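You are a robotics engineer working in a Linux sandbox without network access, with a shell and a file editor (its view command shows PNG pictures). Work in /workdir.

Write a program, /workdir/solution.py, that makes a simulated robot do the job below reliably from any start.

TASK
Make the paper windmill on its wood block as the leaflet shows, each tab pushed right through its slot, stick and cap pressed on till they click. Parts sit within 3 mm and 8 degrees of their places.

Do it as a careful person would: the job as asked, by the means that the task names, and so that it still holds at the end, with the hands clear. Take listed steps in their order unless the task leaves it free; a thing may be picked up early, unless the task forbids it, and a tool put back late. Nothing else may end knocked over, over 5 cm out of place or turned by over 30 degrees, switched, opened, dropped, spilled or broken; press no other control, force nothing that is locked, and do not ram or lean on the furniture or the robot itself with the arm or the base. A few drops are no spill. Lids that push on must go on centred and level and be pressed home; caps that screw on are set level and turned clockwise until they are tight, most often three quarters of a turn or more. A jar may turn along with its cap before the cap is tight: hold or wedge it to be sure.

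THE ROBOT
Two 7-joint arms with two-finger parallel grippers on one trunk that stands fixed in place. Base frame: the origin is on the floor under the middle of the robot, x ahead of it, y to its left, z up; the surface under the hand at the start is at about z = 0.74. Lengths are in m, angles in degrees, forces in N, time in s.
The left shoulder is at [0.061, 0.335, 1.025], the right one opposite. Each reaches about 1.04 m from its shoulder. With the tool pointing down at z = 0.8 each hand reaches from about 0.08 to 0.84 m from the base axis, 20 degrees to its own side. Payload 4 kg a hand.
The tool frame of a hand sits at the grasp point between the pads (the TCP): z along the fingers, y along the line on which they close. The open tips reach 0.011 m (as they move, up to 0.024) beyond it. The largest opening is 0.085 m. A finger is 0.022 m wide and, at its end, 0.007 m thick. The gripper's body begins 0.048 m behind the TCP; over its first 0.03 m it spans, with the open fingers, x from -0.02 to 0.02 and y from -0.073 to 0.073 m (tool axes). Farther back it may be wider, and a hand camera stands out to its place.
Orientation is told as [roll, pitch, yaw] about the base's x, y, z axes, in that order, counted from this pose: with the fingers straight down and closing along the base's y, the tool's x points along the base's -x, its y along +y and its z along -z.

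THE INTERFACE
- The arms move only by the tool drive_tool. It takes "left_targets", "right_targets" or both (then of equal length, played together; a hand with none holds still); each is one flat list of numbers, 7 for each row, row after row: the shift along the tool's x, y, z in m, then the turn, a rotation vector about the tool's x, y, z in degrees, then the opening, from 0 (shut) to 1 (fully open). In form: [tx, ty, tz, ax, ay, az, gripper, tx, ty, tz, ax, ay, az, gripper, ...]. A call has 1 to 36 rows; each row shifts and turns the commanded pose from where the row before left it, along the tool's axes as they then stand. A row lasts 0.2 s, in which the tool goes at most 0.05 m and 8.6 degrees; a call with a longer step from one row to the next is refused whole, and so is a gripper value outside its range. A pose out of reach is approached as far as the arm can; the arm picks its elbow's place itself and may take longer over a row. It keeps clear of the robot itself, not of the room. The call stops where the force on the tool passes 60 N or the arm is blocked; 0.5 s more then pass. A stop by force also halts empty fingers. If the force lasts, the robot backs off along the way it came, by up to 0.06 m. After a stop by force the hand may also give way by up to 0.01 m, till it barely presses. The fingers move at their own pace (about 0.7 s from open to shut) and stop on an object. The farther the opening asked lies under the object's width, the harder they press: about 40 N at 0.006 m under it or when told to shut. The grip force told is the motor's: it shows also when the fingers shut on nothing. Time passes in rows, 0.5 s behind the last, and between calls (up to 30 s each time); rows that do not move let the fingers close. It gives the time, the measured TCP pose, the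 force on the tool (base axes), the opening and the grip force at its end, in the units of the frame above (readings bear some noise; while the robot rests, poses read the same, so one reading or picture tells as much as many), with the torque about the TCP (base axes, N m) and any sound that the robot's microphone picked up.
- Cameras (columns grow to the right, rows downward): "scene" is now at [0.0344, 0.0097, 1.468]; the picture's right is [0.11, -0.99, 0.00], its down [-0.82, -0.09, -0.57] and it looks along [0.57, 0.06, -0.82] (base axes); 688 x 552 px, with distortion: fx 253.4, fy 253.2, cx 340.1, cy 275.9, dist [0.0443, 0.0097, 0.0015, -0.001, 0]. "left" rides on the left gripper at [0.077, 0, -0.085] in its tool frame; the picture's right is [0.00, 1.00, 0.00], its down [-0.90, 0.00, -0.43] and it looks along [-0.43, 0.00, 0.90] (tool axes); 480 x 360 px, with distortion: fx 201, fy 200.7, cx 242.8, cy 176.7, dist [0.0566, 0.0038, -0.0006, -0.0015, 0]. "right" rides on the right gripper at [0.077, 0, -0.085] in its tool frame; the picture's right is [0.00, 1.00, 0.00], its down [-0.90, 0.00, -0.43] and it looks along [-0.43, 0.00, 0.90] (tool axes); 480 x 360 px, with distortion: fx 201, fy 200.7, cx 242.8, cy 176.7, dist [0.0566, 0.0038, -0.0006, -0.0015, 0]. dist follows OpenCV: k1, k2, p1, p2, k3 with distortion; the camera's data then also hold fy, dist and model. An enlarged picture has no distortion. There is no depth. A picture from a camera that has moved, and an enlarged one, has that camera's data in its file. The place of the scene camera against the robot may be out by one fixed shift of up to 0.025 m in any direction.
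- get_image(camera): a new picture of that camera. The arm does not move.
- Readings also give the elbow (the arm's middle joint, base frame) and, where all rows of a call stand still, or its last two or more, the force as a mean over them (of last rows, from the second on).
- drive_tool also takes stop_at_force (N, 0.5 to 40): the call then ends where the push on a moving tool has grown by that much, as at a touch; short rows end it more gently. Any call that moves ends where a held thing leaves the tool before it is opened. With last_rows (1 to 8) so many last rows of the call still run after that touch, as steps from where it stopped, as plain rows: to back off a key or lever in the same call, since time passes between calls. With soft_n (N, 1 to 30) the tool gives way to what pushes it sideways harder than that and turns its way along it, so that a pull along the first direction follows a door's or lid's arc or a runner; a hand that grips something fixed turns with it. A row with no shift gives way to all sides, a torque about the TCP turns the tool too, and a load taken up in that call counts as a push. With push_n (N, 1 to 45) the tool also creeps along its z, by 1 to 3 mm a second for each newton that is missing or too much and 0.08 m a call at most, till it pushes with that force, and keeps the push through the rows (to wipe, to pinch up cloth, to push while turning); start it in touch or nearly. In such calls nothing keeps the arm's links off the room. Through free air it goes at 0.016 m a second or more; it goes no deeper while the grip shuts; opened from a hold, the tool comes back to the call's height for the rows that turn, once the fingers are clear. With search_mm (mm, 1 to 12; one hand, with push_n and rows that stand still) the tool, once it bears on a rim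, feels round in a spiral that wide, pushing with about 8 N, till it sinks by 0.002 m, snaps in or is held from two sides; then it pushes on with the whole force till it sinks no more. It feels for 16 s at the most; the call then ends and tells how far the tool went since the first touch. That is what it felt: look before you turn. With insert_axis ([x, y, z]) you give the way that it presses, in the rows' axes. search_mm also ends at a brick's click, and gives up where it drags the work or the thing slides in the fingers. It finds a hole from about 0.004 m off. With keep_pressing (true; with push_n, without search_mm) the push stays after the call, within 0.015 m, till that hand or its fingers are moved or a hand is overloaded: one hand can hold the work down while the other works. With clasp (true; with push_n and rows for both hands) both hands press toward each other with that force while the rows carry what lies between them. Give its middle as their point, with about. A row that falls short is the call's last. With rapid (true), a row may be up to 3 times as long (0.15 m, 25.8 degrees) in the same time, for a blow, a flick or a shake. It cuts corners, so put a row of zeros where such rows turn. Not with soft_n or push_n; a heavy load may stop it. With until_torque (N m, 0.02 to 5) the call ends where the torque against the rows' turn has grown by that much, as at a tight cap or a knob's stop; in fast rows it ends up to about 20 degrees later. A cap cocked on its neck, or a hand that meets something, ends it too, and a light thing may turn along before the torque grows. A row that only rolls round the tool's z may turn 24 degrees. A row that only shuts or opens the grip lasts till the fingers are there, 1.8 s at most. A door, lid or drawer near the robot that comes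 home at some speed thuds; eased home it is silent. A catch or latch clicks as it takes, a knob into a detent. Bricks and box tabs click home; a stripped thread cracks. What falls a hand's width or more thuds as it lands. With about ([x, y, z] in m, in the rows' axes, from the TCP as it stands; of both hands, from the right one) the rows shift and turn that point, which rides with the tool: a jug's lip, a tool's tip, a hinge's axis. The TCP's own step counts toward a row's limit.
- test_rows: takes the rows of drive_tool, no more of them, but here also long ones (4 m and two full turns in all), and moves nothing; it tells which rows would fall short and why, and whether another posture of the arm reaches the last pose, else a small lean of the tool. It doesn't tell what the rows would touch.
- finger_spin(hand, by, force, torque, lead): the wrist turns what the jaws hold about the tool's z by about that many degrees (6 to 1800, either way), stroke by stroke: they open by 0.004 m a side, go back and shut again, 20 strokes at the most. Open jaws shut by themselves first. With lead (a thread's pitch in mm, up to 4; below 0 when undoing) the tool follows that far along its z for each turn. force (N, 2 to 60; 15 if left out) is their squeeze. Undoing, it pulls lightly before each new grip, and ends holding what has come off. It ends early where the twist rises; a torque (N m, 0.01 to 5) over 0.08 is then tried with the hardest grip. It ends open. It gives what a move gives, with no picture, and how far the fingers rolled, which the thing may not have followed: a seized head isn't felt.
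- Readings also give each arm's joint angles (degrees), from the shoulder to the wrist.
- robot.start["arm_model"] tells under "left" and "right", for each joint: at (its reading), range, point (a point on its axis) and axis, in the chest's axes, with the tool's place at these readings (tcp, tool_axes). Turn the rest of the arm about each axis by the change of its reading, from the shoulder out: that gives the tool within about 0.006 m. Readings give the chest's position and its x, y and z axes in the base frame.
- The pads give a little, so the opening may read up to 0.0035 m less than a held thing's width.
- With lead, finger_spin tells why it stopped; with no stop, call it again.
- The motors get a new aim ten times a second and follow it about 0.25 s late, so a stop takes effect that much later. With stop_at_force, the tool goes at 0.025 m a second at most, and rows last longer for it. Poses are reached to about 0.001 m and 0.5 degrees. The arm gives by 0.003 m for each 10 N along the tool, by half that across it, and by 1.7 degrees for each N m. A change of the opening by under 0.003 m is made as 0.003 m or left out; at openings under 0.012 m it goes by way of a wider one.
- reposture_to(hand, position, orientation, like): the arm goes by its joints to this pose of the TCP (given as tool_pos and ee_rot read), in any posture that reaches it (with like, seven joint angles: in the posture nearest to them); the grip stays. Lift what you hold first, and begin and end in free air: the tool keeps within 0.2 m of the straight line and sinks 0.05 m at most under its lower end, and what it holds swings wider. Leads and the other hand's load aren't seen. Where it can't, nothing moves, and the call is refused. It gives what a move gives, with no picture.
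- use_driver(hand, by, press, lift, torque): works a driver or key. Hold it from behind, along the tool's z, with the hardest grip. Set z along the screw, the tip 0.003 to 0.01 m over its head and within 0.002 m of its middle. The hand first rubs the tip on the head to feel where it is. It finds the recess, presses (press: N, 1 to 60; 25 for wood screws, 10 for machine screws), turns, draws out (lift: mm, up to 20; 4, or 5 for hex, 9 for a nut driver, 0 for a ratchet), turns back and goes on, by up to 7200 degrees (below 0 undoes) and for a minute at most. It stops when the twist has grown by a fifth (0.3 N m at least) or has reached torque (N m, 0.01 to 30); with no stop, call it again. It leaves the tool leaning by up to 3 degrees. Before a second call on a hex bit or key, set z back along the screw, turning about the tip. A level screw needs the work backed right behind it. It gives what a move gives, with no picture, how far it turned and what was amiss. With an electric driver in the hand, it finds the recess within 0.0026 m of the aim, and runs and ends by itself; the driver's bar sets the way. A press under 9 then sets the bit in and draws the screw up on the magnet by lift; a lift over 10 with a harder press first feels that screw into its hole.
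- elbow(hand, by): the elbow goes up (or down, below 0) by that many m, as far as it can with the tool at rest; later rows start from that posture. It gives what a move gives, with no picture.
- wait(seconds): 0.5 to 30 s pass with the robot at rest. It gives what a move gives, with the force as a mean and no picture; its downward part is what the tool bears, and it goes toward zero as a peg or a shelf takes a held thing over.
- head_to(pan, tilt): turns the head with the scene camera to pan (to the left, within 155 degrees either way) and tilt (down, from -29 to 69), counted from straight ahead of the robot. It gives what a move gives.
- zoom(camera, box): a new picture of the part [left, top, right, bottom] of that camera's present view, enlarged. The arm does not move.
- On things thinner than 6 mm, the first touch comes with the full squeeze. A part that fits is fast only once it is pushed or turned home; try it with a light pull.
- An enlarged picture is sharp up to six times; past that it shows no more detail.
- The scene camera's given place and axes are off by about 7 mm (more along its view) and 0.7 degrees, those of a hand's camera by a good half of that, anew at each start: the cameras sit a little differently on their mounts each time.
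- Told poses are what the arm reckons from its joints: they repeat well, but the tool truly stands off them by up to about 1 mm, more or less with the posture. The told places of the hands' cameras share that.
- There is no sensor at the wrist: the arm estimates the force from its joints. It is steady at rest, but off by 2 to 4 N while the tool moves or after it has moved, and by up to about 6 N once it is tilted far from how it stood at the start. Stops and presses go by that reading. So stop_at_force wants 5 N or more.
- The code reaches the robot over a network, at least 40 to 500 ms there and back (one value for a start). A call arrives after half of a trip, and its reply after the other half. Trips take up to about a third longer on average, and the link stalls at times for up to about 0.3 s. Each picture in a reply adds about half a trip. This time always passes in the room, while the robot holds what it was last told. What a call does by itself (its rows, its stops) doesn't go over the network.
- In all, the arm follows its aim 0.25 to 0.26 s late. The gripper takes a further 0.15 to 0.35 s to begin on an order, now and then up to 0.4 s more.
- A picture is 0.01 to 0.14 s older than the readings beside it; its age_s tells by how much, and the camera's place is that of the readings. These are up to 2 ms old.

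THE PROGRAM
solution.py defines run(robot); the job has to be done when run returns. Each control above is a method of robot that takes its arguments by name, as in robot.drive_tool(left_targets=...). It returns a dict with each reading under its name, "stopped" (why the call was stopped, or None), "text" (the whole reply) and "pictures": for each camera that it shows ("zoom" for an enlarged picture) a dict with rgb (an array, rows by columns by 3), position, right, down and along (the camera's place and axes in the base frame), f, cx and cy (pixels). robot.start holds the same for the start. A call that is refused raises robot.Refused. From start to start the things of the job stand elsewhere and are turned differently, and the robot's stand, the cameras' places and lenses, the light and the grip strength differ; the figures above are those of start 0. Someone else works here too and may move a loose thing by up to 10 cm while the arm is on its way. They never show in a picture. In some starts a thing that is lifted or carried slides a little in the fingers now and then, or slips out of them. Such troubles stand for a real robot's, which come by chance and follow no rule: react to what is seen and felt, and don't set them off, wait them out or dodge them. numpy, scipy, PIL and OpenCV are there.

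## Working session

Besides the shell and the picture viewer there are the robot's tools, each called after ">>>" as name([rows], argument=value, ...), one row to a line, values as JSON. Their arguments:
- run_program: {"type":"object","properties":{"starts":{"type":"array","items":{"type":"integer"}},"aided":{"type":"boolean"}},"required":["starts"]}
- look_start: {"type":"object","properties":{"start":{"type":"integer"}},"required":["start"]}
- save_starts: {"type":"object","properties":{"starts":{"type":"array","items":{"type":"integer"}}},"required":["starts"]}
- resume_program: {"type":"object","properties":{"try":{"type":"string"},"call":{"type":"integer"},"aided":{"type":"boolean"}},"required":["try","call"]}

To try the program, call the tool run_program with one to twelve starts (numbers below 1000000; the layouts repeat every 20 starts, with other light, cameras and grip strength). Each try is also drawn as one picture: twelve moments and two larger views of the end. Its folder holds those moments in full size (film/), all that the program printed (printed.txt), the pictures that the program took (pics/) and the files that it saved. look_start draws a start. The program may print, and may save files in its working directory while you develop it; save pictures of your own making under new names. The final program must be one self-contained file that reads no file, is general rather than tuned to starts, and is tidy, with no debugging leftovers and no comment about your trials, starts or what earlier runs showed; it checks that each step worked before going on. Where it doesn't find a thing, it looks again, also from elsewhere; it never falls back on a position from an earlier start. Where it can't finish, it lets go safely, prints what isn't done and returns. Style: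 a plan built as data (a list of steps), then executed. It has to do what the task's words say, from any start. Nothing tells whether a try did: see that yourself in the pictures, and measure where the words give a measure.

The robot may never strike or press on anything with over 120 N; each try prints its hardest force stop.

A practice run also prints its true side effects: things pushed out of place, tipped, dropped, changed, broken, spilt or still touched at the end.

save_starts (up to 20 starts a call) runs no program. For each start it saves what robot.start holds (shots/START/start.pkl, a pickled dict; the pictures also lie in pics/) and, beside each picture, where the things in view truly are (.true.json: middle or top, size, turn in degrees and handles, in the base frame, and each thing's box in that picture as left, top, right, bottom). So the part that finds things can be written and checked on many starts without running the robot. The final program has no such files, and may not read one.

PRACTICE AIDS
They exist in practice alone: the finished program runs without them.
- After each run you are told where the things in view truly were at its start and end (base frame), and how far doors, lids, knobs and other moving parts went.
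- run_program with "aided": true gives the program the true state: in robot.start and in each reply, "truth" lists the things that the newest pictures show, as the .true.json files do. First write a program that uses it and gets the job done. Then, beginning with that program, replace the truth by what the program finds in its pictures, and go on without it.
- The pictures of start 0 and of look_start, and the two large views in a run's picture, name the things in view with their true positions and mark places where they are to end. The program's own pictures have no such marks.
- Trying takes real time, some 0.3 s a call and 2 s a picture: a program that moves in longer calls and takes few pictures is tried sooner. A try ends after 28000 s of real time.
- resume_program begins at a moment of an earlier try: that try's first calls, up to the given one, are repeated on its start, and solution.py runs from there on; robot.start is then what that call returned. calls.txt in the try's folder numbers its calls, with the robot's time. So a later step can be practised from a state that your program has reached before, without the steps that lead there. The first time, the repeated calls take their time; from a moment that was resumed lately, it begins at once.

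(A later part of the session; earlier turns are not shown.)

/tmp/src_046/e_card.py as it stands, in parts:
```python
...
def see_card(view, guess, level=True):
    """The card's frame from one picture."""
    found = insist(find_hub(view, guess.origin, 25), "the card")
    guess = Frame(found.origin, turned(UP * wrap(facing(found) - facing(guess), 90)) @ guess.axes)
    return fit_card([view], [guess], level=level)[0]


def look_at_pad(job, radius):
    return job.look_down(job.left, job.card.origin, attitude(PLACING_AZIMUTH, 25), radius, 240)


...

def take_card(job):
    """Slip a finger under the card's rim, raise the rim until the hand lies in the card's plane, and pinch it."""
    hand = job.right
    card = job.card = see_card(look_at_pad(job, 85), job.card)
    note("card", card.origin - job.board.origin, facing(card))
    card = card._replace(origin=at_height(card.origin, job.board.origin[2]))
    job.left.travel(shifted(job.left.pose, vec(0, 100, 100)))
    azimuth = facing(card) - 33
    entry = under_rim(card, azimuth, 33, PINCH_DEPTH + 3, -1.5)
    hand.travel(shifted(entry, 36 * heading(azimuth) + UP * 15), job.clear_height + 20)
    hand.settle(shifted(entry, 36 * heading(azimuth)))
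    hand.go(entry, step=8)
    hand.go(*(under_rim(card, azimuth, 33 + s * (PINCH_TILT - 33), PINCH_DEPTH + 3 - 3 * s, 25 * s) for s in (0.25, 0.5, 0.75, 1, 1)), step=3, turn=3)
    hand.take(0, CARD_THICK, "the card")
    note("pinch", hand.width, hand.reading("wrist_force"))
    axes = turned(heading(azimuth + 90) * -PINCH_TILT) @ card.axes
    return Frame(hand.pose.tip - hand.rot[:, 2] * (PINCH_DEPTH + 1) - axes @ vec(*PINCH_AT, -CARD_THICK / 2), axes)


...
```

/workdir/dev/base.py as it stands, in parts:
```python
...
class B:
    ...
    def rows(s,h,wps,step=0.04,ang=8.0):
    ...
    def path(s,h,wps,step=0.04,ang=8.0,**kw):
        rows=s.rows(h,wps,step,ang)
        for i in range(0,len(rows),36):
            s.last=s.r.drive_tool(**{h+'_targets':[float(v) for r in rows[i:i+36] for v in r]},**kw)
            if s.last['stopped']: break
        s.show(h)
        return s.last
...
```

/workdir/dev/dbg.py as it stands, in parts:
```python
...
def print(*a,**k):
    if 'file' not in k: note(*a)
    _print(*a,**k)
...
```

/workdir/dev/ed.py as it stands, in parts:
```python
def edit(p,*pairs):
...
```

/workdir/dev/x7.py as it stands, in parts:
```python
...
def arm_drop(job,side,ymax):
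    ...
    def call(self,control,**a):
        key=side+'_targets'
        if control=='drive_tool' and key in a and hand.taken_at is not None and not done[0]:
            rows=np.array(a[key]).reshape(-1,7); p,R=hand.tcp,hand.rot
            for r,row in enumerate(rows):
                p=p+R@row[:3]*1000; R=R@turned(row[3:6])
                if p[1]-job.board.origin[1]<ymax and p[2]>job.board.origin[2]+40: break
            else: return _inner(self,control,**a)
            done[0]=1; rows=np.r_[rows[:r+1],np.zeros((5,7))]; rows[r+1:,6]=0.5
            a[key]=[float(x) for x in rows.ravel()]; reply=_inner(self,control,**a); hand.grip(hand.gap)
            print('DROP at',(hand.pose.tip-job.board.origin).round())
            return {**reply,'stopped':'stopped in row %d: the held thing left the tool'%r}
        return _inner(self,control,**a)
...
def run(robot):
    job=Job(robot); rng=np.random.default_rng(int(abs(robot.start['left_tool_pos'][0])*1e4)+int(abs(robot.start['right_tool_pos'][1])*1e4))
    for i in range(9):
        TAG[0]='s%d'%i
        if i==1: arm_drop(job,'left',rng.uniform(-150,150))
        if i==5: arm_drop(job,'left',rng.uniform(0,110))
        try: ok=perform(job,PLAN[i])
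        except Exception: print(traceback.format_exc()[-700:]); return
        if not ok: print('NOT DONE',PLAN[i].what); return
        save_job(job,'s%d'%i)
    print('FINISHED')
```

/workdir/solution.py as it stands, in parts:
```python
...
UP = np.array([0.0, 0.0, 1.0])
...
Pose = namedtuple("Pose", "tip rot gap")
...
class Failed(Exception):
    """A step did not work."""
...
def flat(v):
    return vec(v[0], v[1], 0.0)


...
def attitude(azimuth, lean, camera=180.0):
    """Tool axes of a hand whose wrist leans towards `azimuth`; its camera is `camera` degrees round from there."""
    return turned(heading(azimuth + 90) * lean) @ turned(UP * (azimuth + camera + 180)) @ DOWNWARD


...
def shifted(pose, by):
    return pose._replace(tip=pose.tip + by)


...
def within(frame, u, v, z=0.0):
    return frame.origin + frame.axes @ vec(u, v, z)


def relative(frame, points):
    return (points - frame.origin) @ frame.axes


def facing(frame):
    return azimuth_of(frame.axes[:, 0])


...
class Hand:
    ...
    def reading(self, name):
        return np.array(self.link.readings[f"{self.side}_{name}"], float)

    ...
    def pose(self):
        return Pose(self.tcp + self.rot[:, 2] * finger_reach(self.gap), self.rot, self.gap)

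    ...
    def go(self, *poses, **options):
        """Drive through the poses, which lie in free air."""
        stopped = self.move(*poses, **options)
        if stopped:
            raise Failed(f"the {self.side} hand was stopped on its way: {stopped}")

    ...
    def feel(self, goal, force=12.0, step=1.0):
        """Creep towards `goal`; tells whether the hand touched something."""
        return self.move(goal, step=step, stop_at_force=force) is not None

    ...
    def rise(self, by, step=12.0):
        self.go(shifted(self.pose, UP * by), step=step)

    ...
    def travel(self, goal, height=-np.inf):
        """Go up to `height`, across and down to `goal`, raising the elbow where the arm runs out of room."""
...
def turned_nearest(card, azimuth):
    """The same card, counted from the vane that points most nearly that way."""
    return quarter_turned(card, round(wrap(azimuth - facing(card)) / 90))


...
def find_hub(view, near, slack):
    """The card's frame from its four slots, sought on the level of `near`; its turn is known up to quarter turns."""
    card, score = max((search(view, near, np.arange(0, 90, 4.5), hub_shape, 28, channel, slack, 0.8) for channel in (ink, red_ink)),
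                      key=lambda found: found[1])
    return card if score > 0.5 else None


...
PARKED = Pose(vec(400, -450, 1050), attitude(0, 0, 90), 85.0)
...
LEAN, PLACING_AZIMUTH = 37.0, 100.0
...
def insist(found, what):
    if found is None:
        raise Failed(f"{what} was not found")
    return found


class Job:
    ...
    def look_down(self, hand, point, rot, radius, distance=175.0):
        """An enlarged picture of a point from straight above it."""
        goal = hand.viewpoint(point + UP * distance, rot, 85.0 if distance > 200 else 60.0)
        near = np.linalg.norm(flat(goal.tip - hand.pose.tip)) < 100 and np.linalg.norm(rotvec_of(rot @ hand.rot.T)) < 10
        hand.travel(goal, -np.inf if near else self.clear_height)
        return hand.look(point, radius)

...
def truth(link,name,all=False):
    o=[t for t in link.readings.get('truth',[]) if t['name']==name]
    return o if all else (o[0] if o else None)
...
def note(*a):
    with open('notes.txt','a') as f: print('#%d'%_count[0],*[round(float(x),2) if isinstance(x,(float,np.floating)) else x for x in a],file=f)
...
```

View /tmp/m.png

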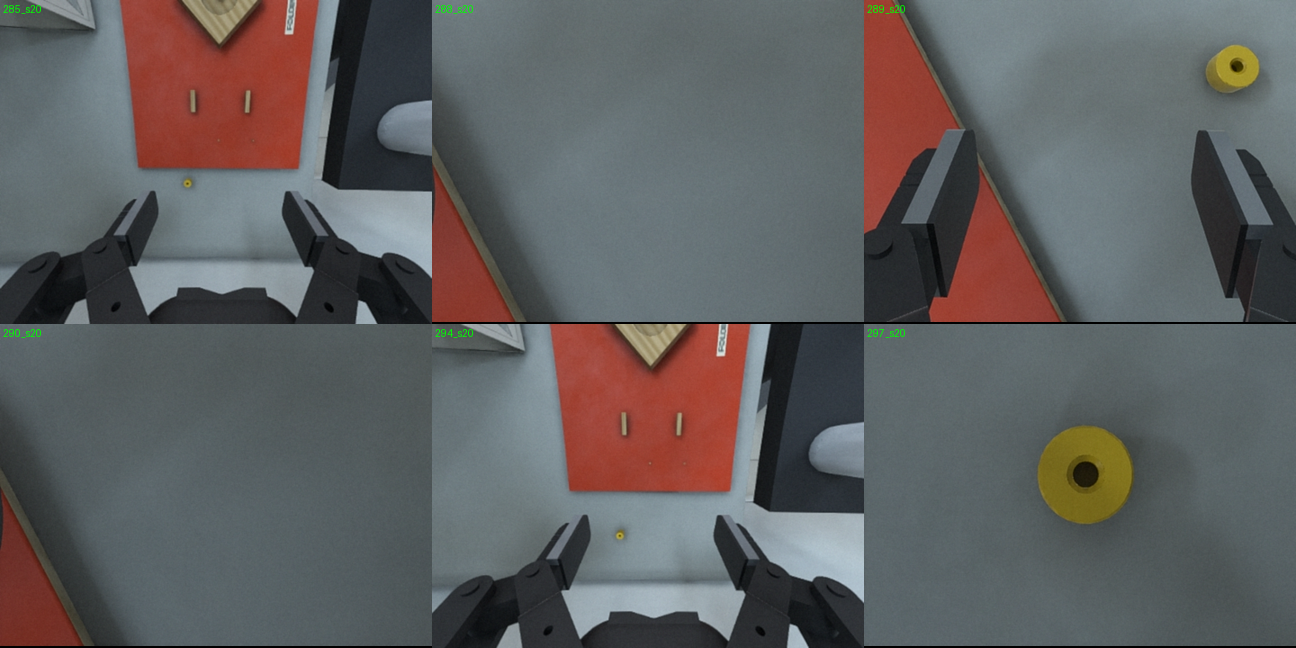

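```bash
cd /workdir; grep -l 'held thing left\|slipped' runs/0[34]*/printed.txt; for r in 046_start91 040_start53 041_start81; do echo == $r; n=$(grep -n 'held thing left' runs/$r/log.txt | head -1 | cut -d: -f1); sed -n "$((n-2)),$((n+1))p" runs/$r/log.txt | cut -c1-110,150-260; done; sed -n '/saved s0/,/saved s1/p' runs/046_start91/notes.txt | cut -c1-130; grep -h 'in hand\|^#[0-9]* held' runs/04[036]*/notes.txt | awk '{print}' | python3 -c "
import sys,re,numpy as np
for l in sys.stdin:
    a=np.array(re.findall(r'\[([^\]]*)\]',l)[0].split(),float)
    if np.abs(a[:2]).max()>3.2: print(l.strip()[:140])
" | head -40
```

```text
runs/031_start24/printed.txt
runs/036_start36/printed.txt
runs/040_start53/printed.txt
runs/041_start81/printed.txt
runs/042_start62/printed.txt
runs/042_start63/printed.txt
runs/042_start66/printed.txt
runs/042_start67/printed.txt
runs/042_start73/printed.txt
runs/042_start75/printed.txt
runs/043_start82/printed.txt
runs/045_start62/printed.txt
runs/045_start63/printed.txt
runs/045_start64/printed.txt
runs/045_start65/printed.txt
runs/045_start66/printed.txt
runs/045_start67/printed.txt
runs/045_start73/printed.txt
runs/045_start75/printed.txt
runs/046_start91/printed.txt
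runs/046_start95/printed.txt
== 046_start91
20 s1 37.0 l 5 [610.6 331.8 787.8] [0.1, 15.3, 179.7] w 0.0304 F [0.1, 0.2, -1.6] J [  4  42   6 102 -12  22  
21 s1 38.2 l 1 [610.6 331.7 788. ] [0.1, 15.4, 179.7] w 0.018 F [0.2, 0.2, -1.6] J [  4  42   6 102 -12  22  1
22 s1 39.6 l 4 [610.3 332.1 807.7] [0.1, 15.4, 179.7] w 0.0119 F [0.4, -0.1, -1.7] J [  4  40   7 101 -12  24 4 (left hand): the held thing left the tool; the commanded pose is now the measured one
23 s1 40.8 l 1 [610.4 332.1 807.7] [0.0, 15.4, 179.7] w 0.0281 F [0.5, 0.0, -1.7] J [  4  40   7 101 -12  24  
== 040_start53
262 s18 556.7 l 1 [457.7 382.4 779.5] [0.1, 37.0, -45.2] w 0.018 F [3.0, 1.9, -1.7] J [  20   55   20   88    
263 s18 558.0 l 3 [458.  382.6 809.4] [0.1, 36.9, -45.2] w 0.018 F [1.2, -0.4, -2.1] J [  20   52   20   88   
264 s18 561.0 l 16 [479.2 289.6 903.8] [-19.3, 16.2, -87.5] w 0.012 F [0.7, 0.3, 0.6] J [  16   40    7   82  ed in row 9 (left hand): the held thing left the tool; the commanded pose is now the measured one heard: thud
265 s18 562.3 l 1 [479.1 289.7 903.8] [-19.3, 16.2, -87.5] w 0.028 F [0.8, 0.3, 0.6] J [  16   40    7   82   
== 041_start81
50 s5 96.9 l 1 [453.4 272.6 779.9] [-0.2, 37.3, -105.1] w 0.018 F [-2.0, 1.1, 1.2] J [  60   51   38  113   12
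51 s5 98.2 l 3 [453.8 273.4 809.9] [-0.2, 37.3, -105.1] w 0.018 F [-1.6, -0.2, -0.9] J [  61   47   40  113   
52 s5 100.5 l 16 [455.9 203.9 903.3] [-8.9, 25.2, -131.1] w 0.0108 F [-1.3, 1.7, 0.1] J [ 58  31  32 105  14  ow 6 (left hand): the held thing left the tool; the commanded pose is now the measured one heard: thud
53 s5 101.8 l 1 [455.9 203.9 903.3] [-8.9, 25.2, -131.1] w 0.028 F [-1.4, 1.7, 0.1] J [ 58  31  32 105  14  53
#12 == saved s0 t 22.1
#14 stick seen [-0.6   0.1  -0.64] -0.28
#18 stick [576.51 330.87 765.62] -0.35 lean 15
#22    call 22 stopped in row 4 (left hand): the held thing left the tool; the commanded pose is now the 
#22 Trying to set the stick on the handle's pegs: the left hand was stopped on its way: stopped in row 4 (left hand): the held thi
#27 stick seen [ 0.12  2.43 -1.46] -0.27
#29 stick [576.92 333.25 765.78] -0.28 lean 15
#35 in hand [-0.11 -0.57  1.61] 0.58
#37 stick down [ 0.22 -0.27  1.33] [ 2.8 -1.3  0.9] 0
#40 == saved s1 t 68.8
#74 card in hand [-0.58  4.06  0.07] [-0.15  0.2   2.08] [-1.63  4.46 11.98]
#82 card in hand [-1.51  3.87 -0.73] [-0.48  0.58  2.58] [-2.18  3.77  9.79]
#75 card in hand [ 0.13  3.99 -0.26] [-0.19 -0.32  0.95] [-0.58  3.98 11.36]
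#267 held [-0.59 -3.5   0.  ] 242.93
#79 card in hand [-0.65  3.57 -0.57] [ 0.31 -0.33  1.67] [-1.28  3.64 11.31]
#72 card in hand [-0.78  3.51  0.52] [0.3  0.51 1.99] [-0.45  3.77 12.85]
#54 held [ 0.58 -4.27  0.  ] 279.0
#75 card in hand [ 0.28  3.6  -0.71] [-0.14  0.02  1.25] [ 0.32  3.29 10.78]
#287 held [ 0.43 -3.41  0.  ] 282.35
#77 card in hand [-0.91  3.56 -1.17] [-0.15  0.05  1.11] [-0.55  3.31  9.29]
#78 card in hand [0.12 3.95 0.51] [0.23 0.14 2.87] [ 0.2   4.01 12.81]
#309 held [ 0.53 -3.74  0.  ] 262.55
#77 card in hand [-0.87  3.69  0.8 ] [-0.12  0.33  2.1 ] [-0.62  3.59 11.96]
#78 card in hand [-0.11  3.8  -0.11] [-0.31  0.15  1.38] [-0.6   3.69 11.95]
#75 card in hand [-0.01  4.2  -0.07] [-0.08  0.09  2.03] [-0.67  4.46 11.04]
#288 held [0.26 3.76 0.  ] 265.59
#94 card in hand [ 2.32  4.99 -0.58] [-0.21 -0.22 -0.06] [ 2.48  4.75 11.86]
#82 card in hand [-0.39  4.03 -0.16] [0.   0.14 1.02] [-0.64  4.27 11.11]
#80 card in hand [-1.09  3.44  0.13] [0.21 0.3  1.42] [-1.41  3.03 11.39]
#77 card in hand [-0.79  4.02 -0.4 ] [0.11 0.18 2.87] [-0.19  4.29 12.25]
#87 card in hand [-0.94  3.7   0.06] [0.15 0.61 1.73] [-0.95  3.64 11.04]
#78 card in hand [-0.86  3.57 -0.08] [0.03 0.37 3.27] [-1.58  3.48 12.16]
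#82 card in hand [ 3.94  5.32 -0.74] [-0.17 -0.26 -1.24] [ 4.29  5.53 11.24]
#80 card in hand [-0.67  3.42  0.47] [-0.35  0.46  2.16] [-1.17  2.41 12.55]
#297 held [-0.92 -3.4   0.  ] 170.95
#83 card in hand [-0.2   3.96 -0.4 ] [ 0.18 -0.14  1.59] [-1.6   4.63 11.9 ]
```

```bash
cd /workdir; python3 - <<'E'
import sys; sys.path.insert(0,'dev')
from ed import edit
edit('src/e_card.py',
("return job.look_down(job.left, job.card.origin, attitude(PLACING_AZIMUTH, 25), radius, 240)","return job.look_down(job.left, job.board.origin, attitude(PLACING_AZIMUTH, 25), radius, 240)"),
('''def take_card(job):''','''def drag_card_back(job):
    """Drag a card that has slid off its pad back on, with the shut fingertips on its hub."""
    hand, near = job.left, within(job.board, 0, -70, -5)
    job.right.travel(PARKED, job.clear_height)
    card = insist(find_hub(job.look_down(hand, near, attitude(PLACING_AZIMUTH, 25), 200, 300), near, 190), "the card")
    note("astray", relative(job.board, card.origin), facing(card), truth(job.link, "windmill card"))
    hand.travel(Pose(card.origin + UP * 45, attitude(PLACING_AZIMUTH, 0), 0.0), job.clear_height)
    hand.feel(shifted(hand.pose, -UP * 65), 6, 4)
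    note("touch", relative(job.board, hand.pose.tip))
    hand.go(shifted(hand.pose, flat(job.board.origin - card.origin)), step=4, push_n=8)
    note("dragged", relative(job.board, hand.pose.tip), hand.reading("wrist_force"))
    hand.rise(60)


def see_card_on_pad(job):
    for _ in range(4):
        view = look_at_pad(job, 85)
        if find_hub(view, job.board.origin, 14) is not None:
            return turned_nearest(see_card(view, job.card._replace(origin=job.board.origin)), facing(job.board) - 45)
        drag_card_back(job)
    raise Failed("the card could not be brought back onto its pad")


def take_card(job):'''),
("card = job.card = see_card(look_at_pad(job, 85), job.card)","card = job.card = see_card_on_pad(job)"))
E
python3 - <<'E'
s=open('/workdir/dev/x7.py').read()
s=s.replace("""        if i==1: arm_drop(job,'left',rng.uniform(-150,150))
        if i==5: arm_drop(job,'left',rng.uniform(0,110))
""","""        if i==8: arm_drop(job,'right',rng.uniform(-290,-90))
""").replace("rows[r+1:,6]=0.5","rows[r+1:,6]=0.5; rows[r+1:r+3,2]=-0.012")
open('/workdir/dev/x10.py','w').write(s)
E
dev/mk.sh dev/x10.py; grep -c drag_card_back solution.py
```

```text
2
```

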